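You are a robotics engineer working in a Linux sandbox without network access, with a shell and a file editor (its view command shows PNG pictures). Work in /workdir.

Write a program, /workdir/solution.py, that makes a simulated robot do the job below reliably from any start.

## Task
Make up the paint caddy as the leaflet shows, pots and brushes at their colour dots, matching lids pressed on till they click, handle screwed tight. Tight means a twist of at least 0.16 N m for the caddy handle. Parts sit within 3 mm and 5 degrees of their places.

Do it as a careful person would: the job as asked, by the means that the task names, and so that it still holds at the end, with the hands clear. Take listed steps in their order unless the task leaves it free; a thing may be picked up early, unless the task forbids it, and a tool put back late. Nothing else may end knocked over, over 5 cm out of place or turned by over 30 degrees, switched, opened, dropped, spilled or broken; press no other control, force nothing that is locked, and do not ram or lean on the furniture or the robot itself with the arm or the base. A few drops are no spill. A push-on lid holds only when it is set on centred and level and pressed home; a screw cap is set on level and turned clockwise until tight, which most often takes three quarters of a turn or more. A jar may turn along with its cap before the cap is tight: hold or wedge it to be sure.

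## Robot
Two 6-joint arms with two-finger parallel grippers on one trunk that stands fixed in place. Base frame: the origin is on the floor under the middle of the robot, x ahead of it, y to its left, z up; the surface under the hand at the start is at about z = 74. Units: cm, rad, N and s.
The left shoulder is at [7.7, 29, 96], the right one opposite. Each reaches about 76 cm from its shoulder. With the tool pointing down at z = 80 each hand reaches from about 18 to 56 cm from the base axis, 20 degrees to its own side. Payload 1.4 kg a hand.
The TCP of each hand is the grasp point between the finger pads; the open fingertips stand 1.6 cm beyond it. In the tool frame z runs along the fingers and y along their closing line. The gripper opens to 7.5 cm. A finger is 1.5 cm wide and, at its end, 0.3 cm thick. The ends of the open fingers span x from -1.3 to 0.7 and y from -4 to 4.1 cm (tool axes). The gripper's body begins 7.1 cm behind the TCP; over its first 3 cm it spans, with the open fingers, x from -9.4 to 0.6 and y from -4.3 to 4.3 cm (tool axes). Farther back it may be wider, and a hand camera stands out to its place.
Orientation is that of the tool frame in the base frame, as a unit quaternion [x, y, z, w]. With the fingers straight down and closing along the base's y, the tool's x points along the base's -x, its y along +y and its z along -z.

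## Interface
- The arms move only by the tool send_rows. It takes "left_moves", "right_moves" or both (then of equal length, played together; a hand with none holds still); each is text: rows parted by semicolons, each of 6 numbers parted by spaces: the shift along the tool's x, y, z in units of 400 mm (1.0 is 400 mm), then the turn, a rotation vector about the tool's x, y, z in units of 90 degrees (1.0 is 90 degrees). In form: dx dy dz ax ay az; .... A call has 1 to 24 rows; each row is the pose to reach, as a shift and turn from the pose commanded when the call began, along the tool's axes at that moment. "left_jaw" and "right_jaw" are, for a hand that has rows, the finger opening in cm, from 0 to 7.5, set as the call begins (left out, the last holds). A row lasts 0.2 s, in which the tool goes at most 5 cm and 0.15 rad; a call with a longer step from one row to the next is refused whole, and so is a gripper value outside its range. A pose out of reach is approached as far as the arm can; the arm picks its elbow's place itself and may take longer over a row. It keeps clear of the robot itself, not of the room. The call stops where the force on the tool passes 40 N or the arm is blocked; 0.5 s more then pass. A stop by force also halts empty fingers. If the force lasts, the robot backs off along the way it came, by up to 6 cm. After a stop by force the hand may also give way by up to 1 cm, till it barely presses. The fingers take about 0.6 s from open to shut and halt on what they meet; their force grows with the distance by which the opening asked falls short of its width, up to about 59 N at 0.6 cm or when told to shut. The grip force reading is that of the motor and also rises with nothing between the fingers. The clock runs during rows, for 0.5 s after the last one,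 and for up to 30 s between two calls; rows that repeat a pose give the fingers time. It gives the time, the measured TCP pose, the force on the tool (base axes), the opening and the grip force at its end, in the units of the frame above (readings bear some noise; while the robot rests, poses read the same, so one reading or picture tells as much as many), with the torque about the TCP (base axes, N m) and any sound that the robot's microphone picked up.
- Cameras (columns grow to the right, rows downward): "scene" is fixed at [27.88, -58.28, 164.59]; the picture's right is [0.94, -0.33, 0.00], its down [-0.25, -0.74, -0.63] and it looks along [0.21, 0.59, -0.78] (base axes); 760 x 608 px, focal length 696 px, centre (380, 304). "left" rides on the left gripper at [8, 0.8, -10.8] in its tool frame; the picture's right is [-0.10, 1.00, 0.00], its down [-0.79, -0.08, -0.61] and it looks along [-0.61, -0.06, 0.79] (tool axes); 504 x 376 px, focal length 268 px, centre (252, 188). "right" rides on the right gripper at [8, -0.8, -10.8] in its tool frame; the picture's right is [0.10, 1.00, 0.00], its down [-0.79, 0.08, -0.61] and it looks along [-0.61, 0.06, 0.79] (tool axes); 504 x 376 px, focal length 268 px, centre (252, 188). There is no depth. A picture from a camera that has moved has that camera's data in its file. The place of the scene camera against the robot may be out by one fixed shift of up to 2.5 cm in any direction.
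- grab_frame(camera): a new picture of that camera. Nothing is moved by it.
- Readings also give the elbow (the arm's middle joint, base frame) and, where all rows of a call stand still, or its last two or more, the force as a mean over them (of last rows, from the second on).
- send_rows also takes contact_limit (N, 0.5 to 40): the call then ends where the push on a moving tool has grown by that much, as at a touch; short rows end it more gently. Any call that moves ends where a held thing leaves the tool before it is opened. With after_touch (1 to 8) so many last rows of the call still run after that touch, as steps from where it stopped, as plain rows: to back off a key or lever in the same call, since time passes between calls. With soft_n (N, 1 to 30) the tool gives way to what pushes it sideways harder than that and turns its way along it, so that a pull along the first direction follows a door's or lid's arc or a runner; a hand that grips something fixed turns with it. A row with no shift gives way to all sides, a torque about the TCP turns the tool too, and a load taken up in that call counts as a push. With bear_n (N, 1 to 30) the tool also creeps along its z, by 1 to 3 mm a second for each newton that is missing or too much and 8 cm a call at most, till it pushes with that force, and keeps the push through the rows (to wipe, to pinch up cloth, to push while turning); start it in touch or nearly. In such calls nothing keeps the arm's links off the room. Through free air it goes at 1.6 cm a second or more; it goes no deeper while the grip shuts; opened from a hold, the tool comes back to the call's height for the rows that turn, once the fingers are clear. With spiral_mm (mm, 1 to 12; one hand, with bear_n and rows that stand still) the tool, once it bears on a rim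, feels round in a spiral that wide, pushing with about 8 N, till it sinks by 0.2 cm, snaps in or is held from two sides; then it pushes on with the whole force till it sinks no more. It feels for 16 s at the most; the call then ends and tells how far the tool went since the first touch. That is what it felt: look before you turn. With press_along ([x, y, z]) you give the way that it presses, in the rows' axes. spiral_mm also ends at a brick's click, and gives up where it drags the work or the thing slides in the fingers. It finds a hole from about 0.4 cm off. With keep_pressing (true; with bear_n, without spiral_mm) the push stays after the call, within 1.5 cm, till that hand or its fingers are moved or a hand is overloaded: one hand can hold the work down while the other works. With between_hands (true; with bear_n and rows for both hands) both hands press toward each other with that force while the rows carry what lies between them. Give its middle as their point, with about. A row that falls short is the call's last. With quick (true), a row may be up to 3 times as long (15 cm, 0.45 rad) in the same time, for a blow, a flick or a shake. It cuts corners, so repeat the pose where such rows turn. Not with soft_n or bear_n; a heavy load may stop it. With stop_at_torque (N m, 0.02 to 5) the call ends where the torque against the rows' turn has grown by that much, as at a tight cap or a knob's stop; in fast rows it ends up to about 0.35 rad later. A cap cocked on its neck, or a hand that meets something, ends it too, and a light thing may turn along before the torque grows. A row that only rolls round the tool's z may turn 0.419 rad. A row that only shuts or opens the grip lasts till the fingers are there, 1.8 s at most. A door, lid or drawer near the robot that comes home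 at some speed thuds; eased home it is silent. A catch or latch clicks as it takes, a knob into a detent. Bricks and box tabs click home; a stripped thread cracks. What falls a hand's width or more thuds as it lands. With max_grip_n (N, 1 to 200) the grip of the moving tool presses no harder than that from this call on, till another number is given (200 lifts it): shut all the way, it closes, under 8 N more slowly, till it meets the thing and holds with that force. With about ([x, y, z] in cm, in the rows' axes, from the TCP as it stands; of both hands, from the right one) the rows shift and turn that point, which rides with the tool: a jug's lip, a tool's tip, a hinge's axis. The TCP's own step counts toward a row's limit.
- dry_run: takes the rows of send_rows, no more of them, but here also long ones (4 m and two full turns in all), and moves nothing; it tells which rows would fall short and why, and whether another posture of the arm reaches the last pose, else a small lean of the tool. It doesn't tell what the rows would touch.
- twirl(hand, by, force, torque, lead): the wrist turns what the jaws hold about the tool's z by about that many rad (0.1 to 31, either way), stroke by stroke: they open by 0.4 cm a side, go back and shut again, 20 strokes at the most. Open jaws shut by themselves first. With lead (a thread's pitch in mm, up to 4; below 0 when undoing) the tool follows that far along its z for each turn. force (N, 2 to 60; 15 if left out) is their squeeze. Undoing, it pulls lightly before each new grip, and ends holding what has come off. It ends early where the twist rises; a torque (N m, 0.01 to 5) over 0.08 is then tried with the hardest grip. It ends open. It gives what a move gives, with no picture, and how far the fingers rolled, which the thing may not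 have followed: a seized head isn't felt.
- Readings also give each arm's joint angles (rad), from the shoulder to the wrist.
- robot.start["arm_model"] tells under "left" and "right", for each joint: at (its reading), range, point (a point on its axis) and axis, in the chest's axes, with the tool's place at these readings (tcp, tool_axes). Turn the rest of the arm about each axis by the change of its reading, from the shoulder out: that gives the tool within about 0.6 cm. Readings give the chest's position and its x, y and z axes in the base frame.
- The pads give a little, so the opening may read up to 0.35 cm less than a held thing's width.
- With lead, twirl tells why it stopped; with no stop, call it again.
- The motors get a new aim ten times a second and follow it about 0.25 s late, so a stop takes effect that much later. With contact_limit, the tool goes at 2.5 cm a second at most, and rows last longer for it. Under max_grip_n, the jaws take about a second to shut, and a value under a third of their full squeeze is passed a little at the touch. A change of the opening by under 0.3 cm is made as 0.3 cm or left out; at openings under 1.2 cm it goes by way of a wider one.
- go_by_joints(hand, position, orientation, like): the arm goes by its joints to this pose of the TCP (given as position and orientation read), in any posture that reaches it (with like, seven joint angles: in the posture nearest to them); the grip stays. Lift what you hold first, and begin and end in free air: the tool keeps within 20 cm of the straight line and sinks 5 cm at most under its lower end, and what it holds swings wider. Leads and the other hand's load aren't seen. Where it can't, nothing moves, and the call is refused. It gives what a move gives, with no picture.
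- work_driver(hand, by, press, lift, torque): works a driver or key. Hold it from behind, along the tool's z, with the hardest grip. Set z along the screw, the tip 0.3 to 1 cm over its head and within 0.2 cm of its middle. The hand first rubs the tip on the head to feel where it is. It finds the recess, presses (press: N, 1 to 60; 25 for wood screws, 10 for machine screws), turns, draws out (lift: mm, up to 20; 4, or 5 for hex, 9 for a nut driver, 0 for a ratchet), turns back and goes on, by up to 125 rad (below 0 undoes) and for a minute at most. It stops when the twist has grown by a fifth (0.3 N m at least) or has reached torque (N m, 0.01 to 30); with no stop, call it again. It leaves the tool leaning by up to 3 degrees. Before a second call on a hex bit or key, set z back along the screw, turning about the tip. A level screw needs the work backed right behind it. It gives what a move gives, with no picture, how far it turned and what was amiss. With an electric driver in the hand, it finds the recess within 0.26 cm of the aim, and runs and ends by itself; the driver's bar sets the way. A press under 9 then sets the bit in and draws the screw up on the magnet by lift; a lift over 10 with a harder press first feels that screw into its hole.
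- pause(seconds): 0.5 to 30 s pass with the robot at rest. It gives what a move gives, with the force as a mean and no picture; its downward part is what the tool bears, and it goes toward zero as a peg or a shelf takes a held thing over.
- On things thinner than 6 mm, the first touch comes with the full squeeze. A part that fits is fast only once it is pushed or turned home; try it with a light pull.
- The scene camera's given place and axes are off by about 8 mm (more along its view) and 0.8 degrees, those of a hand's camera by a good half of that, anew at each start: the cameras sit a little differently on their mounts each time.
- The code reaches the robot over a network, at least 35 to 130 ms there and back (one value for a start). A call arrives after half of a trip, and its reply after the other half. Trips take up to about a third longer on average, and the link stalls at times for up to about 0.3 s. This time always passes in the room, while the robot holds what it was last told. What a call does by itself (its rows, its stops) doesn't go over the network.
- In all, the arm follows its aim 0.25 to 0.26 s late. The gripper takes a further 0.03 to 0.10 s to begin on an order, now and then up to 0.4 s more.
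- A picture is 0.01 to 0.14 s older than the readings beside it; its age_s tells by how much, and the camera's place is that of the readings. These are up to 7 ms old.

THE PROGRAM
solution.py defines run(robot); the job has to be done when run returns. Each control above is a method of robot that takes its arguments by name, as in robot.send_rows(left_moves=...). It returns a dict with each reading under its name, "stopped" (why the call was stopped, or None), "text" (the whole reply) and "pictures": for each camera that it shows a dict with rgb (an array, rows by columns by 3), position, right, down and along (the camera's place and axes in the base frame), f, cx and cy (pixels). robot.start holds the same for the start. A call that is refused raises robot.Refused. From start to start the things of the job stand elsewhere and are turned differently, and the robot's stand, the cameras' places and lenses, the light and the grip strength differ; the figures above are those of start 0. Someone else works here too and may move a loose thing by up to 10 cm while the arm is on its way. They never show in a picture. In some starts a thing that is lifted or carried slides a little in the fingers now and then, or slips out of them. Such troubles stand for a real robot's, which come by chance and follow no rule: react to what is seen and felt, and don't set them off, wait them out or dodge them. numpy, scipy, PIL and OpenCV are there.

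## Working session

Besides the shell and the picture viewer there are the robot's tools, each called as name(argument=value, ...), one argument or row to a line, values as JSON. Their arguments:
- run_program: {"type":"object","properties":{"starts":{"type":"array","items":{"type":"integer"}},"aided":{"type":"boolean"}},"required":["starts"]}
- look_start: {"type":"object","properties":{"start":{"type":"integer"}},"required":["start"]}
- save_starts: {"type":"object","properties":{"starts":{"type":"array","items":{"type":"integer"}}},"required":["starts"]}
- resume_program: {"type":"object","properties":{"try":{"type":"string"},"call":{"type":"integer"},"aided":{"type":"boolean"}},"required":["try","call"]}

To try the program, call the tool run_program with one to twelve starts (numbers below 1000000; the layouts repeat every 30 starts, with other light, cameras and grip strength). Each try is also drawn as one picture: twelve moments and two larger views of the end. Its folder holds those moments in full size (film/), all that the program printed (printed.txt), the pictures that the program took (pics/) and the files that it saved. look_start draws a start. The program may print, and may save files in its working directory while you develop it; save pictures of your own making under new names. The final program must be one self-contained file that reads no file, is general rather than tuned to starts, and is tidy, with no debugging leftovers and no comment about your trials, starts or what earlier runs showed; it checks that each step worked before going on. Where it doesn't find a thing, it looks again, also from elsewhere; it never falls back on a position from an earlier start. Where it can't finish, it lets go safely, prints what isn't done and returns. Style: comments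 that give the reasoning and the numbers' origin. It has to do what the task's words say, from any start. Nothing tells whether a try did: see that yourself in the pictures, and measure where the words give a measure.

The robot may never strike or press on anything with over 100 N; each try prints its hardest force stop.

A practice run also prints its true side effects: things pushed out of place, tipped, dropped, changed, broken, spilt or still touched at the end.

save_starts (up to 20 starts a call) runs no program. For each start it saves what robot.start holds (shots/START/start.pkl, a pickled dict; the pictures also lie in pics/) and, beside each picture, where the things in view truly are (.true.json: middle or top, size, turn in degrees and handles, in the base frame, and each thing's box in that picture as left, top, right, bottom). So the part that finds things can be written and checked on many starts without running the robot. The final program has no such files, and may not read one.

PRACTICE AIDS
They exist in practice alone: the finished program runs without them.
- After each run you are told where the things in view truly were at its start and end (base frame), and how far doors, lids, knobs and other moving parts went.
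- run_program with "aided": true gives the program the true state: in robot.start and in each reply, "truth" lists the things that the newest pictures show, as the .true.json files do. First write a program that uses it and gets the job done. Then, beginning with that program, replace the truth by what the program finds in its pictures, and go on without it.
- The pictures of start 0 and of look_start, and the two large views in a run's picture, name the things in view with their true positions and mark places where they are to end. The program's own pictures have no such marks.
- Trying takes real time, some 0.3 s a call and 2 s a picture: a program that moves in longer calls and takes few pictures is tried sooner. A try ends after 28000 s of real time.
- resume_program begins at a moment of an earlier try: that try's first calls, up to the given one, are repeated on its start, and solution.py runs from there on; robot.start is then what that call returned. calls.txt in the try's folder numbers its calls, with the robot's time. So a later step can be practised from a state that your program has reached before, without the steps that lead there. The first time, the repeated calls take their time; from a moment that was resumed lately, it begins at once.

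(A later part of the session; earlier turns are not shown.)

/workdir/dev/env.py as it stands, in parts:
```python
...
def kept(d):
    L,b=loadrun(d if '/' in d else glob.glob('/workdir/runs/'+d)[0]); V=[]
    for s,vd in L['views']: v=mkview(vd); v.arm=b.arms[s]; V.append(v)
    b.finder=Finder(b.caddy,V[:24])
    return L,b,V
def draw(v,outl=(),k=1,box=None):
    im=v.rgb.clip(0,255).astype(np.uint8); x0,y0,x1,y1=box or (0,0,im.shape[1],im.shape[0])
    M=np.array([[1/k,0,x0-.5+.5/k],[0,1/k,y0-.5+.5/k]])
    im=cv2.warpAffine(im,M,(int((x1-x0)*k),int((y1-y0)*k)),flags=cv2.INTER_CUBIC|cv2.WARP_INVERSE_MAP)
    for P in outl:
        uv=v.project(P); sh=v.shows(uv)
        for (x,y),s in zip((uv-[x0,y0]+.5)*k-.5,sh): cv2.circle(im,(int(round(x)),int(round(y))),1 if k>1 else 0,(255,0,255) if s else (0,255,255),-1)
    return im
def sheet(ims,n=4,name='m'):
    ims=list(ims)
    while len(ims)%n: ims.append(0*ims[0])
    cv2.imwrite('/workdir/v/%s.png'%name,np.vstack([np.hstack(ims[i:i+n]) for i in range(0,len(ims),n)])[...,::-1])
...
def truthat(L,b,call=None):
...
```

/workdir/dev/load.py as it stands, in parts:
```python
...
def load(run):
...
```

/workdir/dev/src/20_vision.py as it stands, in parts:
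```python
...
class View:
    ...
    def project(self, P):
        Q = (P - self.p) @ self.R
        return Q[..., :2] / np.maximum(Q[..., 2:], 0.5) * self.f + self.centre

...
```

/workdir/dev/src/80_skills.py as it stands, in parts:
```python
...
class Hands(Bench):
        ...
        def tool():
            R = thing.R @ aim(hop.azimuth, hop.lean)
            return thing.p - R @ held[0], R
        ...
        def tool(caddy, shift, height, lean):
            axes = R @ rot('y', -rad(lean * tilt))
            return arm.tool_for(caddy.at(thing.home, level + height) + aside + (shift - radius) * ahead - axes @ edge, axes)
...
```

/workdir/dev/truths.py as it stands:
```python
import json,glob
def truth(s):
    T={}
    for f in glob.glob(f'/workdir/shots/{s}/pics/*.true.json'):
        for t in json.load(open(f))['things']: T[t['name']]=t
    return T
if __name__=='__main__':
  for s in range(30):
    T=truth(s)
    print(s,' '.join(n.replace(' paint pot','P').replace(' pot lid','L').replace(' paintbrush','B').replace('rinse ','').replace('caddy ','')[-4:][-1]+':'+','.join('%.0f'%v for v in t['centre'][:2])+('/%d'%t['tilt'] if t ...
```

run_program(
  starts=[160,161,162,163,164,165,166,167,168,169],
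  aided=true,
)

```text
start 160: the program ran to its end; ended at 1874 s after 1077 calls; force stops 0; side effects: none; picture: runs/029_start160/film.png
truly, at the start (base frame, cm): white paint pot middle [54.9, 38.6, 77.0], turned 95.0 degrees; yellow paint pot middle [39.0, 34.7, 75.8], turned 84.0 degrees; red paint pot middle [47.1, 49.1, 77.0], turned 1.0 degrees; blue paint pot middle [54.6, 31.1, 77.0], turned 93.0 degrees; green paint pot middle [32.0, 33.6, 76.1], turned -94.0 degrees; black paint pot middle [51.6, 57.3, 77.0], turned 69.0 degrees; orange paintbrush middle [61.2, -11.0, 83.3], turned -90.0 degrees; purple paintbrush middle [61.2, -7.0, 83.3], turned -90.0 degrees; teal paintbrush middle [61.2, -15.0, 83.3], turned -90.0 degrees; rinse beaker middle [71.1, -10.1, 78.2], turned 73.0 degrees; white pot lid middle [38.5, -18.5, 74.5], turned 158.0 degrees; yellow pot lid middle [54.2, -7.0, 75.4], turned -90.0 degrees; red pot lid middle [50.2, -30.2, 75.4], turned 58.0 degrees; blue pot lid middle [54.2, -23.0, 75.4], turned -90.0 degrees; green pot lid middle [40.3, -11.8, 74.5], turned 3.0 degrees; black pot lid middle [55.0, -16.8, 75.4], turned -128.0 degrees
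truly, at the end (base frame, cm): white paint pot middle [58.9, 25.0, 78.4], turned 81.0 degrees; yellow paint pot middle [58.7, 18.5, 78.4], turned 164.0 degrees; red paint pot middle [58.8, 12.1, 78.4], turned -54.0 degrees; blue paint pot middle [50.5, 24.9, 78.4], turned 79.0 degrees; green paint pot middle [50.5, 18.5, 78.4], turned -145.0 degrees; black paint pot middle [50.5, 12.2, 78.4], turned 15.0 degrees; orange paintbrush middle [59.9, 7.6, 84.0], turned -76.0 degrees; purple paintbrush middle [59.9, 4.8, 84.0], turned -26.0 degrees; teal paintbrush middle [59.9, 2.0, 84.0], turned -121.0 degrees; rinse beaker middle [51.1, 4.5, 79.6], turned 48.0 degrees; white pot lid middle [58.9, 25.0, 80.5], turned -149.0 degrees; yellow pot lid middle [58.7, 18.5, 80.5], turned -152.0 degrees; red pot lid middle [58.8, 12.1, 80.5], turned -178.0 degrees; blue pot lid middle [50.5, 24.9, 80.5], turned -44.0 degrees; green pot lid middle [50.5, 18.5, 80.5], turned 31.0 degrees; black pot lid middle [50.5, 12.2, 80.5], turned -93.0 degrees

start 161: the program ran to its end; ended at 1550 s after 961 calls; force stops 0; side effects: none; picture: runs/029_start161/film.png
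truly, at the start (base frame, cm): white paint pot middle [54.7, 28.0, 77.0], turned -90.0 degrees; yellow paint pot middle [48.2, 21.7, 77.0], turned -127.0 degrees; red paint pot middle [46.0, 41.7, 77.0], turned -13.0 degrees; blue paint pot middle [54.7, 20.0, 77.0], turned -90.0 degrees; green paint pot middle [31.7, 34.9, 76.1], turned 165.0 degrees; black paint pot middle [52.6, 38.5, 77.0], turned 70.0 degrees; orange paintbrush middle [61.2, -26.0, 83.3], turned -90.0 degrees; purple paintbrush middle [61.2, -22.0, 83.3], turned -90.0 degrees; teal paintbrush middle [61.2, -30.0, 83.3], turned -90.0 degrees; rinse beaker middle [67.1, -30.3, 78.2], turned 64.0 degrees; white pot lid middle [46.7, -30.0, 75.4], turned -90.0 degrees; yellow pot lid middle [54.2, -22.0, 75.4], turned -90.0 degrees; red pot lid middle [35.6, -31.9, 74.5], turned 43.0 degrees; blue pot lid middle [54.6, -40.5, 75.4], turned -30.0 degrees; green pot lid middle [37.6, -2.9, 74.5], turned -36.0 degrees; black pot lid middle [54.3, -29.2, 75.4], turned -149.0 degrees
truly, at the end (base frame, cm): white paint pot middle [58.9, 9.9, 78.4], turned -102.0 degrees; yellow paint pot middle [59.0, 3.6, 78.4], turned -146.0 degrees; red paint pot middle [59.0, -2.9, 78.4], turned -62.0 degrees; blue paint pot middle [50.7, 10.0, 78.4], turned -105.0 degrees; green paint pot middle [50.6, 3.5, 78.4], turned 101.0 degrees; black paint pot middle [50.6, -2.8, 78.4], turned 26.0 degrees; orange paintbrush middle [60.0, -7.4, 84.0], turned 120.0 degrees; purple paintbrush middle [60.0, -10.2, 84.0], turned -23.0 degrees; teal paintbrush middle [60.0, -13.0, 84.0], turned -40.0 degrees; rinse beaker middle [51.2, -10.4, 79.6], turned 39.0 degrees; white pot lid middle [58.9, 9.9, 80.5], turned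 -64.0 degrees; yellow pot lid middle [59.0, 3.6, 80.5], turned -72.0 degrees; red pot lid middle [59.0, -2.9, 80.5], turned 92.0 degrees; blue pot lid middle [50.7, 10.0, 80.5], turned 22.0 degrees; green pot lid middle [50.6, 3.5, 80.5], turned -3.0 degrees; black pot lid middle [50.6, -2.8, 80.5], turned -119.0 degrees

start 162: the program ran to its end; ended at 1649 s after 966 calls; force stops 0; side effects: none; picture: runs/029_start162/film.png
truly, at the start (base frame, cm): white paint pot middle [50.7, 40.5, 77.0], turned 176.0 degrees; yellow paint pot middle [40.9, 28.7, 76.1], turned 11.0 degrees; red paint pot middle [30.0, 47.2, 76.1], turned -122.0 degrees; blue paint pot middle [54.9, 32.7, 77.0], turned -163.0 degrees; green paint pot middle [32.6, 37.5, 76.1], turned -162.0 degrees; black paint pot middle [54.7, 51.0, 77.0], turned -90.0 degrees; orange paintbrush middle [61.2, -11.0, 83.3], turned -90.0 degrees; purple paintbrush middle [61.2, -7.0, 83.3], turned -90.0 degrees; teal paintbrush middle [61.2, -15.0, 83.3], turned -90.0 degrees; rinse beaker middle [70.5, -14.3, 78.2], turned 167.0 degrees; white pot lid middle [45.0, -11.8, 75.4], turned -173.0 degrees; yellow pot lid middle [51.8, -9.0, 75.4], turned 28.0 degrees; red pot lid middle [47.1, -26.5, 75.4], turned 50.0 degrees; blue pot lid middle [54.2, -23.0, 75.4], turned -90.0 degrees; green pot lid middle [30.8, 2.7, 74.5], turned 171.0 degrees; black pot lid middle [54.6, -17.0, 75.4], turned -130.0 degrees
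truly, at the end (base frame, cm): white paint pot middle [58.9, 24.9, 78.4], turned 158.0 degrees; yellow paint pot middle [59.0, 18.4, 78.4], turned 34.0 degrees; red paint pot middle [58.9, 12.1, 78.4], turned 152.0 degrees; blue paint pot middle [50.5, 24.9, 78.4], turned 180.0 degrees; green paint pot middle [50.5, 18.4, 78.4], turned 157.0 degrees; black paint pot middle [50.5, 12.2, 78.4], turned 104.0 degrees; orange paintbrush middle [59.9, 7.4, 84.0], turned -51.0 degrees; purple paintbrush middle [59.9, 4.7, 84.0], turned -42.0 degrees; teal paintbrush middle [59.9, 1.9, 84.0], turned -32.0 degrees; rinse beaker middle [51.1, 4.4, 79.6], turned -174.0 degrees; white pot lid middle [58.9, 24.9, 80.5], turned -133.0 degrees; yellow pot lid middle [59.0, 18.4, 80.5], turned 55.0 degrees; red pot lid middle [58.9, 12.1, 80.5], turned 88.0 degrees; blue pot lid middle [50.5, 24.9, 80.5], turned -65.0 degrees; green pot lid middle [50.5, 18.4, 80.5], turned -151.0 degrees; black pot lid middle [50.5, 12.2, 80.5], turned -105.0 degrees

start 163: the program ran to its end; ended at 1800 s after 997 calls; force stops 0; side effects: none; picture: runs/029_start163/film.png
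truly, at the start (base frame, cm): white paint pot middle [55.1, 36.2, 77.0], turned -177.0 degrees; yellow paint pot middle [46.7, 30.0, 77.0], turned -90.0 degrees; red paint pot middle [34.6, 34.0, 76.1], turned 62.0 degrees; blue paint pot middle [54.7, 30.0, 77.0], turned -90.0 degrees; green paint pot middle [49.3, 35.4, 77.0], turned -109.0 degrees; black paint pot middle [56.0, 49.5, 77.0], turned -84.0 degrees; orange paintbrush middle [61.2, -16.0, 83.3], turned -90.0 degrees; purple paintbrush middle [61.2, -12.0, 83.3], turned -90.0 degrees; teal paintbrush middle [61.2, -20.0, 83.3], turned -90.0 degrees; rinse beaker middle [67.0, -14.3, 78.2], turned -115.0 degrees; white pot lid middle [35.0, -9.1, 74.5], turned 113.0 degrees; yellow pot lid middle [54.2, -12.0, 75.4], turned -90.0 degrees; red pot lid middle [36.6, -21.9, 74.5], turned -146.0 degrees; blue pot lid middle [49.8, -35.3, 75.4], turned -12.0 degrees; green pot lid middle [45.3, -10.8, 75.4], turned 108.0 degrees; black pot lid middle [53.1, -21.0, 75.4], turned 57.0 degrees
truly, at the end (base frame, cm): white paint pot middle [58.8, 20.0, 78.4], turned 171.0 degrees; yellow paint pot middle [58.7, 13.5, 78.4], turned 33.0 degrees; red paint pot middle [58.7, 7.2, 78.4], turned 5.0 degrees; blue paint pot middle [50.3, 19.9, 78.4], turned -101.0 degrees; green paint pot middle [50.4, 13.5, 78.4], turned -130.0 degrees; black paint pot middle [50.4, 7.3, 78.4], turned -133.0 degrees; orange paintbrush middle [59.8, 2.6, 84.0], turned -61.0 degrees; purple paintbrush middle [59.8, -0.1, 84.0], turned -48.0 degrees; teal paintbrush middle [59.8, -3.0, 84.0], turned -17.0 degrees; rinse beaker middle [51.0, -0.3, 79.6], turned -78.0 degrees; white pot lid middle [58.8, 20.0, 80.5], turned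 171.0 degrees; yellow pot lid middle [58.7, 13.5, 80.5], turned -67.0 degrees; red pot lid middle [58.7, 7.2, 80.5], turned -101.0 degrees; blue pot lid middle [50.3, 19.9, 80.5], turned 94.0 degrees; green pot lid middle [50.4, 13.5, 80.5], turned 135.0 degrees; black pot lid middle [50.4, 7.3, 80.5], turned 90.0 degrees

start 164: the program ran to its end; ended at 1676 s after 953 calls; force stops 0; side effects: none; picture: runs/029_start164/film.png
truly, at the start (base frame, cm): white paint pot middle [54.7, 38.0, 77.0], turned -90.0 degrees; yellow paint pot middle [38.7, 28.5, 75.8], turned 90.0 degrees; red paint pot middle [36.4, 47.3, 76.1], turned -149.0 degrees; blue paint pot middle [54.7, 30.0, 77.0], turned -90.0 degrees; green paint pot middle [25.0, 25.4, 76.1], turned -8.0 degrees; black paint pot middle [50.9, 45.1, 77.0], turned 115.0 degrees; orange paintbrush middle [61.2, -16.0, 83.3], turned -90.0 degrees; purple paintbrush middle [61.2, -12.0, 83.3], turned -90.0 degrees; teal paintbrush middle [61.2, -20.0, 83.3], turned -90.0 degrees; rinse beaker middle [67.5, -26.3, 78.2], turned -54.0 degrees; white pot lid middle [34.4, -12.9, 74.5], turned -11.0 degrees; yellow pot lid middle [54.2, -12.0, 75.4], turned -90.0 degrees; red pot lid middle [37.3, -27.5, 74.5], turned -116.0 degrees; blue pot lid middle [54.2, -28.0, 75.4], turned -90.0 degrees; green pot lid middle [46.7, -12.0, 75.4], turned -90.0 degrees; black pot lid middle [52.9, -19.3, 75.4], turned -28.0 degrees
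truly, at the end (base frame, cm): white paint pot middle [59.0, 19.8, 78.4], turned -112.0 degrees; yellow paint pot middle [59.0, 13.4, 78.4], turned -102.0 degrees; red paint pot middle [59.0, 7.1, 78.4], turned -171.0 degrees; blue paint pot middle [50.6, 19.9, 78.4], turned -102.0 degrees; green paint pot middle [50.6, 13.4, 78.4], turned 34.0 degrees; black paint pot middle [50.6, 7.2, 78.4], turned 77.0 degrees; orange paintbrush middle [60.1, 2.5, 84.0], turned -53.0 degrees; purple paintbrush middle [60.0, -0.3, 84.0], turned -46.0 degrees; teal paintbrush middle [60.0, -3.2, 84.0], turned -25.0 degrees; rinse beaker middle [51.2, -0.6, 79.6], turned -44.0 degrees; white pot lid middle [59.0, 19.8, 80.5], turned 5.0 degrees; yellow pot lid middle [59.0, 13.4, 80.5], turned -56.0 degrees; red pot lid middle [59.0, 7.1, 80.5], turned -78.0 degrees; blue pot lid middle [50.6, 19.9, 80.5], turned -37.0 degrees; green pot lid middle [50.6, 13.4, 80.5], turned -68.0 degrees; black pot lid middle [50.6, 7.2, 80.5], turned -3.0 degrees

start 165: the program ran to its end; ended at 1841 s after 1144 calls; force stops 0; side effects: none; picture: runs/029_start165/film.png
truly, at the start (base frame, cm): white paint pot middle [52.4, 29.2, 77.0], turned -54.0 degrees; yellow paint pot middle [49.2, 19.1, 77.0], turned -120.0 degrees; red paint pot middle [29.8, 35.6, 76.1], turned 33.0 degrees; blue paint pot middle [54.7, 20.0, 77.0], turned -90.0 degrees; black paint pot middle [52.2, 37.6, 77.0], turned -120.0 degrees; orange paintbrush middle [61.2, -26.0, 83.3], turned -90.0 degrees; purple paintbrush middle [61.2, -22.0, 83.3], turned -90.0 degrees; teal paintbrush middle [61.2, -30.0, 83.3], turned -90.0 degrees; rinse beaker middle [70.1, -35.2, 78.2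], turned -10.0 degrees; white pot lid middle [46.7, -30.0, 75.4], turned -90.0 degrees; yellow pot lid middle [54.7, -19.4, 75.4], turned -49.0 degrees; red pot lid middle [35.4, -43.4, 74.5], turned -6.0 degrees; blue pot lid middle [55.6, -40.1, 75.4], turned -92.0 degrees; green pot lid middle [31.7, -23.6, 74.5], turned 43.0 degrees; black pot lid middle [54.2, -30.0, 75.4], turned -90.0 degrees; caddy handle middle [60.0, 27.6, 76.2], turned 144.0 degrees
truly, at the end (base frame, cm): white paint pot middle [58.8, 9.9, 78.4], turned -70.0 degrees; yellow paint pot middle [58.8, 3.4, 78.4], turned -137.0 degrees; red paint pot middle [58.9, -2.9, 78.4], turned -65.0 degrees; blue paint pot middle [50.5, 10.0, 78.4], turned -100.0 degrees; green paint pot middle [50.5, 3.5, 78.4], turned -119.0 degrees; black paint pot middle [50.5, -2.9, 78.4], turned -172.0 degrees; orange paintbrush middle [60.0, -7.5, 84.0], turned -54.0 degrees; purple paintbrush middle [59.9, -10.4, 84.0], turned -24.0 degrees; teal paintbrush middle [59.9, -13.2, 84.0], turned -11.0 degrees; rinse beaker middle [51.2, -10.5, 79.6], turned -4.0 degrees; white pot lid middle [58.9, 7.7, 80.0], turned -107.0 degrees; yellow pot lid middle [58.8, 3.4, 80.5], turned -2.0 degrees; red pot lid middle [58.9, -2.9, 80.5], turned 52.0 degrees; blue pot lid middle [50.5, 10.0, 80.5], turned -35.0 degrees; green pot lid middle [50.5, 3.5, 80.5], turned 45.0 degrees; black pot lid middle [50.5, -2.9, 80.5], turned -69.0 degrees

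start 166: the program ran to its end; ended at 2547 s after 1396 calls; force stops 0; side effects: none; picture: runs/029_start166/film.png
truly, at the start (base frame, cm): white paint pot middle [54.7, 28.0, 77.0], turned -90.0 degrees; yellow paint pot middle [40.1, 21.3, 76.1], turned 135.0 degrees; red paint pot middle [30.3, 41.1, 76.1], turned -46.0 degrees; blue paint pot middle [53.8, 22.4, 77.0], turned -6.0 degrees; green paint pot middle [39.2, 33.5, 76.1], turned 47.0 degrees; black paint pot middle [48.7, 37.4, 77.0], turned -176.0 degrees; orange paintbrush middle [61.2, -26.0, 83.3], turned -90.0 degrees; purple paintbrush middle [61.2, -22.0, 83.3], turned -90.0 degrees; teal paintbrush middle [61.2, -30.0, 83.3], turned -90.0 degrees; rinse beaker middle [66.8, -38.3, 78.2], turned -55.0 degrees; white pot lid middle [45.3, -31.6, 75.4], turned -53.0 degrees; yellow pot lid middle [50.7, -23.2, 75.4], turned -119.0 degrees; red pot lid middle [25.8, -33.1, 74.5], turned -53.0 degrees; blue pot lid middle [55.9, -36.6, 75.4], turned -49.0 degrees; green pot lid middle [43.4, -23.5, 75.4], turned 153.0 degrees; black pot lid middle [54.2, -30.0, 75.4], turned -90.0 degrees
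truly, at the end (base frame, cm): white paint pot middle [59.0, 11.8, 78.4], turned -57.0 degrees; yellow paint pot middle [59.0, 5.4, 78.4], turned 116.0 degrees; red paint pot middle [59.0, -1.1, 78.4], turned -131.0 degrees; blue paint pot middle [50.6, 11.8, 78.4], turned -30.0 degrees; green paint pot middle [50.6, 5.3, 78.4], turned 10.0 degrees; black paint pot middle [50.6, -1.1, 78.4], turned 131.0 degrees; orange paintbrush middle [60.1, -5.6, 84.0], turned -60.0 degrees; purple paintbrush middle [25.7, -12.0, 74.5], turned -94.0 degrees; teal paintbrush middle [60.2, -11.2, 84.0], turned -74.0 degrees; rinse beaker middle [51.4, -8.7, 79.6], turned -68.0 degrees; white pot lid middle [59.0, 11.8, 80.5], turned -22.0 degrees; yellow pot lid middle [59.0, 5.4, 80.5], turned -112.0 degrees; red pot lid middle [59.0, -1.1, 80.5], turned 56.0 degrees; blue pot lid middle [50.6, 11.8, 80.5], turned 4.0 degrees; green pot lid middle [50.6, 5.3, 80.5], turned 176.0 degrees; black pot lid middle [50.6, -1.1, 80.5], turned -65.0 degrees

start 167: the program ran to its end; ended at 2152 s after 1239 calls; force stops 0; side effects: none; picture: runs/029_start167/film.png
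truly, at the start (base frame, cm): white paint pot middle [52.9, 33.1, 77.0], turned -21.0 degrees; yellow paint pot middle [45.0, 28.8, 77.0], turned 53.0 degrees; red paint pot middle [29.7, 46.0, 76.1], turned -47.0 degrees; blue paint pot middle [53.4, 26.9, 77.0], turned -30.0 degrees; green paint pot middle [37.5, 26.8, 76.1], turned -94.0 degrees; black paint pot middle [49.3, 46.0, 77.0], turned 55.0 degrees; orange paintbrush middle [61.2, -16.0, 83.3], turned -90.0 degrees; purple paintbrush middle [61.2, -12.0, 83.3], turned -90.0 degrees; teal paintbrush middle [61.2, -20.0, 83.3], turned -90.0 degrees; rinse beaker middle [68.9, -23.4, 78.2], turned 130.0 degrees; white pot lid middle [44.1, -18.1, 75.4], turned 147.0 degrees; yellow pot lid middle [54.9, -10.6, 75.4], turned -19.0 degrees; red pot lid middle [46.4, -31.8, 75.4], turned 38.0 degrees; blue pot lid middle [54.2, -28.0, 75.4], turned -90.0 degrees; green pot lid middle [44.7, -9.3, 75.4], turned -141.0 degrees; black pot lid middle [54.2, -20.0, 75.4], turned -90.0 degrees
truly, at the end (base frame, cm): white paint pot middle [58.9, 19.8, 78.4], turned -34.0 degrees; yellow paint pot middle [58.9, 13.3, 78.4], turned 41.0 degrees; red paint pot middle [58.9, 6.9, 78.4], turned -149.0 degrees; blue paint pot middle [50.5, 19.7, 78.4], turned -45.0 degrees; green paint pot middle [50.6, 13.3, 78.4], turned -116.0 degrees; black paint pot middle [50.6, 7.0, 78.4], turned 2.0 degrees; orange paintbrush middle [60.0, 2.4, 84.0], turned -51.0 degrees; purple paintbrush middle [60.0, -0.4, 84.0], turned -130.0 degrees; teal paintbrush middle [80.9, -25.8, 74.8], turned -47.0 degrees; rinse beaker middle [51.1, -0.7, 79.6], turned 113.0 degrees; white pot lid middle [58.9, 19.8, 80.5], turned -171.0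 degrees; yellow pot lid middle [58.9, 13.3, 80.5], turned -22.0 degrees; red pot lid middle [58.9, 6.9, 80.5], turned 84.0 degrees; blue pot lid middle [50.5, 19.7, 80.5], turned -52.0 degrees; green pot lid middle [50.6, 13.3, 80.5], turned -141.0 degrees; black pot lid middle [50.6, 7.0, 80.5], turned -60.0 degrees

start 168: the program ran to its end; ended at 2218 s after 1377 calls; force stops 0; side effects: none; picture: runs/029_start168/film.png
truly, at the start (base frame, cm): white paint pot middle [55.5, 39.7, 77.0], turned -50.0 degrees; yellow paint pot middle [36.7, 20.1, 76.1], turned 81.0 degrees; red paint pot middle [32.9, 42.2, 76.1], turned -130.0 degrees; blue paint pot middle [52.4, 32.1, 77.0], turned -126.0 degrees; green paint pot middle [45.5, 37.1, 77.0], turned -17.0 degrees; black paint pot middle [53.2, 46.3, 77.0], turned -32.0 degrees; orange paintbrush middle [61.2, -16.0, 83.3], turned -90.0 degrees; purple paintbrush middle [61.2, -12.0, 83.3], turned -90.0 degrees; teal paintbrush middle [61.2, -20.0, 83.3], turned -90.0 degrees; rinse beaker middle [66.3, -26.9, 78.2], turned 177.0 degrees; white pot lid middle [47.5, -18.0, 75.4], turned -11.0 degrees; yellow pot lid middle [54.9, -9.2, 75.4], turned -71.0 degrees; red pot lid middle [32.9, -28.7, 74.5], turned -92.0 degrees; blue pot lid middle [54.5, -30.9, 75.4], turned -58.0 degrees; green pot lid middle [32.3, -14.4, 74.5], turned 22.0 degrees; black pot lid middle [54.2, -20.0, 75.4], turned -90.0 degrees
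truly, at the end (base frame, cm): white paint pot middle [58.9, 19.9, 78.4], turned -84.0 degrees; yellow paint pot middle [58.8, 13.6, 78.4], turned 168.0 degrees; red paint pot middle [58.9, 7.1, 78.4], turned 169.0 degrees; blue paint pot middle [50.5, 20.1, 78.4], turned 146.0 degrees; green paint pot middle [50.5, 13.5, 78.4], turned -46.0 degrees; black paint pot middle [50.5, 7.3, 78.4], turned -90.0 degrees; orange paintbrush middle [59.9, 2.6, 84.0], turned -50.0 degrees; purple paintbrush middle [59.9, -0.2, 84.0], turned -41.0 degrees; teal paintbrush middle [59.9, -3.0, 84.0], turned -33.0 degrees; rinse beaker middle [51.1, -0.5, 79.6], turned -174.0 degrees; white pot lid middle [58.9, 19.9, 80.5], turned 11.0 degrees; yellow pot lid middle [52.5, 31.9, 75.4], turned 2.0 degrees; red pot lid middle [58.9, 7.1, 80.5], turned -50.0 degrees; blue pot lid middle [50.5, 20.1, 80.5], turned -15.0 degrees; green pot lid middle [50.5, 13.5, 80.5], turned 62.0 degrees; black pot lid middle [50.5, 7.3, 80.5], turned -60.0 degrees

start 169: the program ran to its end; ended at 1405 s after 847 calls; force stops 0; side effects: none; picture: runs/029_start169/film.png
truly, at the start (base frame, cm): white paint pot middle [54.7, 38.0, 77.0], turned -90.0 degrees; yellow paint pot middle [46.7, 30.0, 77.0], turned -90.0 degrees; red paint pot middle [50.5, 52.2, 77.0], turned -95.0 degrees; blue paint pot middle [54.1, 29.0, 77.0], turned 69.0 degrees; green paint pot middle [46.8, 40.3, 77.0], turned 129.0 degrees; black paint pot middle [54.7, 46.0, 77.0], turned -90.0 degrees; orange paintbrush middle [61.2, -16.0, 83.3], turned -90.0 degrees; purple paintbrush middle [61.2, -12.0, 83.3], turned -90.0 degrees; teal paintbrush middle [61.2, -20.0, 83.3],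 turned -90.0 degrees; rinse beaker middle [64.2, -25.9, 78.2], turned -25.0 degrees; white pot lid middle [30.4, -12.8, 74.5], turned -49.0 degrees; yellow pot lid middle [55.8, -12.6, 75.4], turned -92.0 degrees; red pot lid middle [38.8, -23.0, 74.5], turned -174.0 degrees; blue pot lid middle [54.7, -30.4, 75.4], turned 55.0 degrees; green pot lid middle [28.4, -2.0, 74.5], turned -60.0 degrees; black pot lid middle [54.4, -21.4, 75.4], turned -40.0 degrees
truly, at the end (base frame, cm): white paint pot middle [59.0, 19.8, 78.4], turned -103.0 degrees; yellow paint pot middle [59.0, 13.3, 78.4], turned -108.0 degrees; red paint pot middle [59.0, 6.9, 78.4], turned -148.0 degrees; blue paint pot middle [50.6, 19.7, 78.4], turned 74.0 degrees; green paint pot middle [50.6, 13.3, 78.4], turned 94.0 degrees; black paint pot middle [50.6, 7.1, 78.4], turned -139.0 degrees; orange paintbrush middle [60.0, 2.4, 84.0], turned -55.0 degrees; purple paintbrush middle [60.0, -0.4, 84.0], turned -38.0 degrees; teal paintbrush middle [60.0, -3.2, 84.0], turned -21.0 degrees; rinse beaker middle [51.1, -0.7, 79.6], turned -56.0 degrees; white pot lid middle [59.0, 19.8, 80.5], turned 1.0 degrees; yellow pot lid middle [59.0, 13.3, 80.5], turned -80.0 degrees; red pot lid middle [59.0, 6.9, 80.5], turned -153.0 degrees; blue pot lid middle [50.6, 19.7, 80.5], turned 90.0 degrees; green pot lid middle [50.6, 13.3, 80.5], turned -22.0 degrees; black pot lid middle [50.6, 7.1, 80.5], turned -7.0 degrees
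```

```bash
cd /workdir/dev; cat sumy.py; python sumy.py '029*' 1500
```

```text
import sys,glob,re
for d in sorted(glob.glob('/workdir/runs/'+sys.argv[1])):
    print('#',d.split('/')[-1]); mark=''; prev=None; n=0; out=[]
    for l in open(d+'/out.txt'):
        m=re.findall(r'\[v\d+ c\d+\]',l)
        if m: mark=m[-1]
        s=re.sub(r'\s*\[v\d+ c\d+\]','',l).rstrip()
        if s.startswith('==') and 'True' in s: out.append('.'); continue
        if not s or s.startswith('dots') or ' plan ' in s: continue
        if s[0]!=' ' or 'caddy shift' in s and float(s.split()[2])>.8 or 'rival' in s or ('review' in s and float(s.split()[-1])<.25) or 'tight' in s or s.startswith('  File'):
            if s==prev: out.append('"'); continue
            prev=s; out.append('\n '+mark+' '+re.sub(r'\s+',' ',s)[:130]+' ')
    print(''.join(out)[:int(sys.argv[2]) if len(sys.argv)>2 else 2500])
# 029_start160
.
 [v43 c160]  rival 0.93 0.86 [0.01 0. 0.05] [-1. 0.01 -0.02] .....
 [v67 c314] search white lid .
 [v84 c387] INJECT drop yellow lid [ 1.05 -18.81 2.94] 
 [v84 c387] held thing left the tool (injected) 
 [v84 c387] search yellow lid .....
 [v117 c625] INJECT drop grey beaker [ 14.91 -29.63 12.27] 
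 [v117 c625] held thing left the tool (injected) 
 [v117 c625] search grey beaker ..
 [v131 c715] INJECT drop purple brush [ 7.03 -22.31 10.69] 
 [v131 c715] held thing left the tool (injected) 
 [v131 c715] search purple brush ..
 [v164 c899]  tight 1450.0 [ 0. -0.03 0.06 0.03 0.02 0. -0.03 0.04 0.3 0.43 0.18 0.39] 0.11 .
 [v169 c1076] The caddy is made up. 
# 029_start161
.............
 [v81 c466] INJECT drop orange brush [ 2.19 -29.63 15.65] 
 [v81 c466] held thing left the tool (injected) 
 [v81 c466] search orange brush ...
 [v106 c629] INJECT drop brown handle [-11.6 23.97 0.69] 
 [v106 c629] held thing left the tool (injected) 
 [v106 c629] search brown handle 
 [v115 c678]  tight 1460.0 [-0.01 0.04 -0.01 -0.02 0.03 0. 0.04 -0.01 0.09 0.29 0.46 0.44] 0.1 .
 [v120 c959] The caddy is made up. 
# 029_start162

 [v25 c85] INJECT drop red pot [-19.97 27.1 3.36] 
 [v25 c85] held thing left the tool (injected) 
 [v25 c85] search red pot ...
 [v42 c191] INJECT drop black pot [ 1.59 15.27 5.5 ] 
 [v42 c191] the left arm was stopped: out of reach 
 [v47 c218] the black pot is not seen in its place 
 [v49 c226] search black pot .........
 [v107 c580] INJECT drop grey beaker [ 6.75 -44.49 21.25] 
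 [v107 c580] held thing left the tool (injected) 
 [v107 c580] search grey beaker ....
 [v142 c796]  tight 1460.0 [0.04 0.02 0.03 0. 0.05 0.05 0.04 0.22 0.13 0.27 0.33 0.31] 0.07 .
 [v147 c965] The caddy is made up. 
# 029_start163
.
 [v29 c112] INJECT drop yellow pot [-2.44 10.36 4.16] 
 [v29 c112] held thing left the tool (injected) 
 [v29 c112] search yellow pot 
 [v35 c150]  rival 0.94 0.82 [ 0.02 -0.03 0.03] [-0.5 0.87 -0.01] .....
 [v61 c320] INJECT drop white lid [ -7.68 -13.12 5.39] 
 [v61 c320] held thing left the tool (injected) 
 [v61 c320] search white lid ......
 [v95 c560] INJECT drop grey beaker [ -0.83 -16.42 7.04] 
 [v95 c560] held thing left the tool (injected) 
 [v95 c560] search grey beaker ....
 [v124 c758] the right arm was stopped: stopped in row 12 (right hand): the held thing left the tool; the commanded pose is now the measured on 
 [v124 c758] search brown handle 
 [v133 c809]  tight 1445.0 [ 0.02 0.04 0.04 -0.01 0.02 0.05 -0.02 0.16 0.16 0.23 0.27 0.38] 0.11 .
 [v138 c995] The caddy is made up. 
# 029_start164

 [v25 c87] INJECT drop red pot [-9.12 27.27 5.19] 
 [v25 c87] held thing left the tool (injected) 
 [v25 c87] search red pot .
 [v35 c154]  rival 0.91 0.82 [-0. -0.03 0.04] [-0.01 1. -0.01] .....
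 [v57 c295] INJECT drop white lid [-20.1 -26.55 0.07] 
 [v57 c295] held thing left the tool (injected) 
 [v57 c295] search white lid ".
 [v68 c365] INJECT drop yellow lid [ -0.15 -25.63 0.65] 
 [v68 c365] held thing left the tool (injected) 
 [v68 c365] search yellow lid .........
 [v122 c729]  tight 1450.0 [ 0.05 0.02 0.04 0.01 0.01 -0.01 -0.01 0.14 0.26 0.29 0.27 0.62] 0.11499999999999999 .
 [v127 c951] The caddy is made up. 
# 029_start165
..
 [v32 c131]  review blue pot 0.12 
 [v32 c131] search blue pot ....
 [v54 c256] INJECT drop white lid [4.12 3.48 6.16] 
 [v54 c256] held thing left the tool (injected) 
 [v56 c272] search white lid 
 [v78 c339] the white lid is not to be seen 
 [v80 c348] search white lid 
 [v102 c415] the white lid is not to be seen 
 [v102 c415] == white lid False clock 718 .........
 [v146 c714] INJECT drop brown handle [-7.66 16.93 1.69] 
 [v146 c714] held thing left the tool (injected) 
 [v146 c714] search brown handle 
 [v155 c761]  tight 1445.0 [0.04 0.06 0.06 0.04 0.04 0.03 0.09 0.14 0.2 0.25 0.35 0.33] 0.07 .
 [v160 c1126] == white lid False clock 1797 
 [v164 c1142] Not in place: white lid 
# 029_start166
.......
 [v55 c281] INJECT drop yellow lid [ -1.38 -23.25 2.86] 
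 [v55 c281] held thing left the tool (injected) 
 [v55 c281] search yellow lid .......
 [v89 c512] INJECT drop purple brush [ 6.15 -25.5 11.05] 
 [v89 c512] held thing left the tool (injected) 
 [v93 c530] the purple brush is not seen where it should be ""
 [v107 c597] the caddy is not seen where it was 
 [v111 c624] the purple brush is not seen where it should be ""
 [v130 c750] the purple brush sticks in its hole "
 [v143 c854] the purple brush is not seen where it should be 
 [v144 c860] == purple brush False clock 1508 
 [v146 c880] search teal brush .
 [v167 c997]  tight 1460.0 [-0.04 0.02 0.05 0.05 -0.05 0.04 0. 0.23 0.22 0.18 0.3 0.29] 0.09 .
 [v174 c1180] search grey beaker .
 [v195 c1270] there is no way to take the purple brush 
 [v195 c1270] search purple brush 
 [v197 c1280] there is no way to take the purple brush 
 [v197 c1280] search purple brush 
 [v199 c1288] there is no way to take the purple brush 
 [v199 c1288] search purple brush 
 [v201 c1296] there is no way to take the purple brush 
 [v201 c1296] search purple brush 
 [v203 c1304] there is no way to take the purple brush 
 [v203 c1304] search purple brush 
 [v205 c1312] there is no way to take the purple brush 
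 [v205 c1312] search purple brush 
 [v207 c1320] there is no way to take the purple brush 
 [v207 c1320] search purple brush 
 [v209 c1328] there is no way to take the purple brush 
 [v209 c1328] search purple brush 
 [v211 c1336] 
# 029_start167
.............
 [v77 c444] INJECT drop orange brush [ 3.09 -23.27 16.53] 
 [v77 c444] held thing left the tool (injected) 
 [v77 c444] search orange brush 
 [v79 c458] there is no way to take the orange brush 
 [v79 c458] search orange brush 
 [v81 c466] there is no way to take the orange brush 
 [v81 c466] search orange brush 
 [v83 c474] there is no way to take the orange brush 
 [v83 c474] search orange brush 
 [v87 c495] INJECT drop purple brush [ -3.09 -19.05 7.36] 
 [v87 c495] held thing left the tool (injected) 
 [v87 c495] search purple brush ..
 [v110 c642] INJECT drop teal brush [ 6.88 -31.56 10.73] 
 [v110 c642] held thing left the tool (injected) 
 [v110 c642] search teal brush 
 [v132 c718] the teal brush is not to be seen 
 [v132 c718] search teal brush 
 [v143 c754] there is no way to take the teal brush 
 [v143 c754] search teal brush 
 [v164 c822] the teal brush is not to be seen 
 [v164 c822] search teal brush 
 [v185 c890] the teal brush is not to be seen 
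 [v185 c890] == teal brush False clock 1529 
 [v187 c904] the left arm was stopped: stopped in row 7 (left hand): the held thing left the tool; the commanded pose is now the measured one 
 [v187 c904] search brown handle 
 [v193 c942] the right arm was stopped: stopped in row 8 (right hand): the held thing left the tool; the commanded pose is now the measured one 
 [v193 c942] search brown handle 
 [v202 c997]  tight 1460.0 [0.04 0.05 0.04 0.05 0.04 0.04 0.07 0.06 0.26 0.28 0.33 0.32] 0.08 .
 [v207 c1224] 
# 029_start168
.
 [v29 c114] INJECT drop yellow pot [-2.76 1.98 5.3 ] 
 [v29 c114] held thing left the tool (injected) 
 [v29 c114] search yellow pot ....
 [v51 c249] INJECT drop blue pot [-2.4 16.47 3.68] 
 [v51 c249] held thing left the tool (injected) 
 [v51 c249] search blue pot .
 [v63 c324] INJECT drop white lid [ -2.17 -22.51 3.26] 
 [v63 c324] held thing left the tool (injected) 
 [v63 c324] search white lid .
 [v84 c435] the yellow lid does not go over the neck of its pot """""""""""
 [v113 c647] == yellow lid False clock 1026 ........
 [v161 c952]  tight 1450.0 [0.06 0.04 0.03 0.05 0.03 0. 0.04 0.09 0.03 0.29 0.29 0.49] 0.1 .
 [v169 c1135] the yellow lid does not go over the neck of its pot """""""""""
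 [v198 c1352] == yellow lid False clock 2170 
 [v203 c1376] Not in place: yellow lid 
# 029_start169
.........
 [v61 c325] INJECT drop blue lid [-0.93 -1.75 6.51] 
 [v61 c325] held thing left the tool (injected) 
 [v61 c325] search blue lid ...
 [v77 c432] INJECT drop grey beaker [ 6.68 -39.83 11.59] 
 [v77 c432] held thing left the tool (injected) 
 [v77 c432] search grey beaker ....
 [v103 c594] INJECT drop brown handle [13.75 14.92 4.44] 
 [v103 c594] held thing left the tool (injected) 
 [v103 c594] search brown handle 
 [v115 c666]  tight 1460.0 [0.02 0. 0.04 0.02 0.05 0.02 0.12 0.23 0.26 0.29 0.18 0.32] 0.10500000000000001 .
 [v120 c846] The caddy is made up. 
```

```bash
cd /workdir/dev; cat seg.sh; grep -n -A22 'INJECT drop yellow pot' ../runs/029_start168/out.txt | cut -c1-230; grep -m1 -B14 -A3 'yellow lid does not' ../runs/029_start168/out.txt | cut -c1-230
```

```text
#!/bin/sh
# seg.sh run from-view lines
grep -A${3:-20} -m1 "\[v$2 " /workdir/runs/$1/out.txt | cut -c1-${4:-170}
34:INJECT drop yellow pot [-2.76  1.98  5.3 ]
35-held thing left the tool (injected)
36-search yellow pot
37-  [v30 c125]  [v31 c128]  found yellow pot 0.88 [0.91 0.76 1.83] [-0.92  0.38 -0.04]
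38-yellow pot plan 7.6 left 0.7 -25 220 1 None
39-  [v32 c131]  confirm 0.72 [-0.32  0.03 -0.21] [ 4.9   8.32 -0.85]
40-  at [0.05 0.09 0.1 ] gap 3.46 29.9
41-  [v33 c139]  held 56 60 [ 0.01 -0.01 -0.27] [ 0.4 -6.5  0.1]
42-  [v34 c143]  held 60 62 [-0.1  -0.02  0.25] [0.4 0.2 0. ]
43-  over [0.37 0.01 0.32] [ -0.2 -10.2  -0. ]
44-  in [-0.28  0.13 -1.65] [ 0.4 -0.4  0.1]
45-  [v35 c156]  in place? yellow pot 67 73 0.79 [-0.06 -0.03  0.67] [-0. -0.  1.]
46-    TRUE [-0.1  0.   0. ] tilt 180 yaw 176.0 [76.3, 80.5]
47-  [v36 c160]  [v37 c163]  in place? yellow pot 106 141 0.77 [-0.05 -0.01  0.11] [-0.05  0.    1.  ]
48-    TRUE [-0.1  0.   0. ] tilt 180 yaw 176.0 [76.3, 80.5]
49-== yellow pot True clock 294
50-white pot plan 3.5 left 0.7 25 30 1 None
51-  [v38 c166]  confirm 0.66 [-0.02  0.02  0.13] [-0.14  0.59 -1.69]
52-  at [ 0.14 -0.02  0.44] gap 3.42 32.9
53-  [v39 c175]  held 82 87 [ 0.05 -0.    0.02] [-0.3  1.4  0.1]
54-  [v40 c178]  held 81 86 [-0.01 -0.01  0.02] [-0.2  0.4  0.4]
55-  over [0.27 0.01 0.64] [-0.3 -9.8  0.1]
56-  in [-0.17  0.03 -2.04] [-0.2 -0.1  0.2]
  at [-0.08  0.   -0.04] gap 3.83 26.9
  [v80 c410]  held 60 65 [-0.05  0.05 -0.03] [-0.2 -0.3  0.1]
  [v81 c413]  held 64 65 [ 0.05 -0.04 -0.07] [ 0.1 -0.2 -0.1]
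  down [-0.23 -0.12  0.01]
yellow lid plan 3.9 left 0.03 25 310 1 None
  [v82 c423]  confirm 0.94 [ 0.25 -0.26 -0.12] [ 0.2  -0.06  0.11]
  at [ 0.07 -0.09  0.1 ] gap 3.83 27.7
  [v83 c432]  held 75 76 [ 0.06 -0.02 -0.16] [-0.1  0.9 -0.2]
  [v84 c435]  held 74 76 [-0.01 -0.    0.01] [-0.  -0.1 -0.2]
  over [-0.35  0.05  1.16] [ 0.1 -7.8  0.5]
    [-0.63  0.18  0.19] [ 0.2 -7.3  0.5]
    [0.01 0.11 0.13] [-0.  -8.1  0.4]
    [0.19 0.02 0.43] [-0.3 -1.2  0.4]
  in [0.19 0.02 0.43] [-0.3 -1.2  0.4]
the yellow lid does not go over the neck of its pot
  [v85 c447]  held 72 76 [ 0.02  0.   -0.05] [ 0.1  0.2 -0.1]
  [v86 c451]  held 75 76 [-0.02 -0.    0.03] [-0.  -0.1 -0. ]
  over [-0.31 -0.04  0.91] [-0.  -7.8  0.1]
```

```bash
cd /workdir/dev; cat > crop.py <<'E'
from env import *
# crop.py RUN kind,colour "(views)" [cols] [half]
L,b,V=kept(sys.argv[1]); key=tuple(sys.argv[2].split(',')); ims=[]; h=int(sys.argv[5]) if len(sys.argv)>5 else 60
for i in eval(sys.argv[3]):
    v=V[i]; p,R=v.things[key][:2]
    if v.load and v.load[:2]==key: p=v.tool[0]+v.tool[1]@v.load[2][0]
    elif v.things[key][2]: p=truthat(L,b,v.call)[key]['p']
    x,y=v.project(p); im=draw(v,[],300/(2*h),(x-h,y-h,x+h,y+h))[:299,:299]; im=np.ascontiguousarray(im); cv2.putText(im,str(i),(5,20),0,.7,(255,0,255),2); ims.append(im)
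sheet(ims,int(sys.argv[4]) if len(sys.argv)>4 else 5)
E
python crop.py 029_start168 pot,yellow "(27,29,30,31,32,33,34,35,36,37)" 5 60
```

```text
(no output)
```

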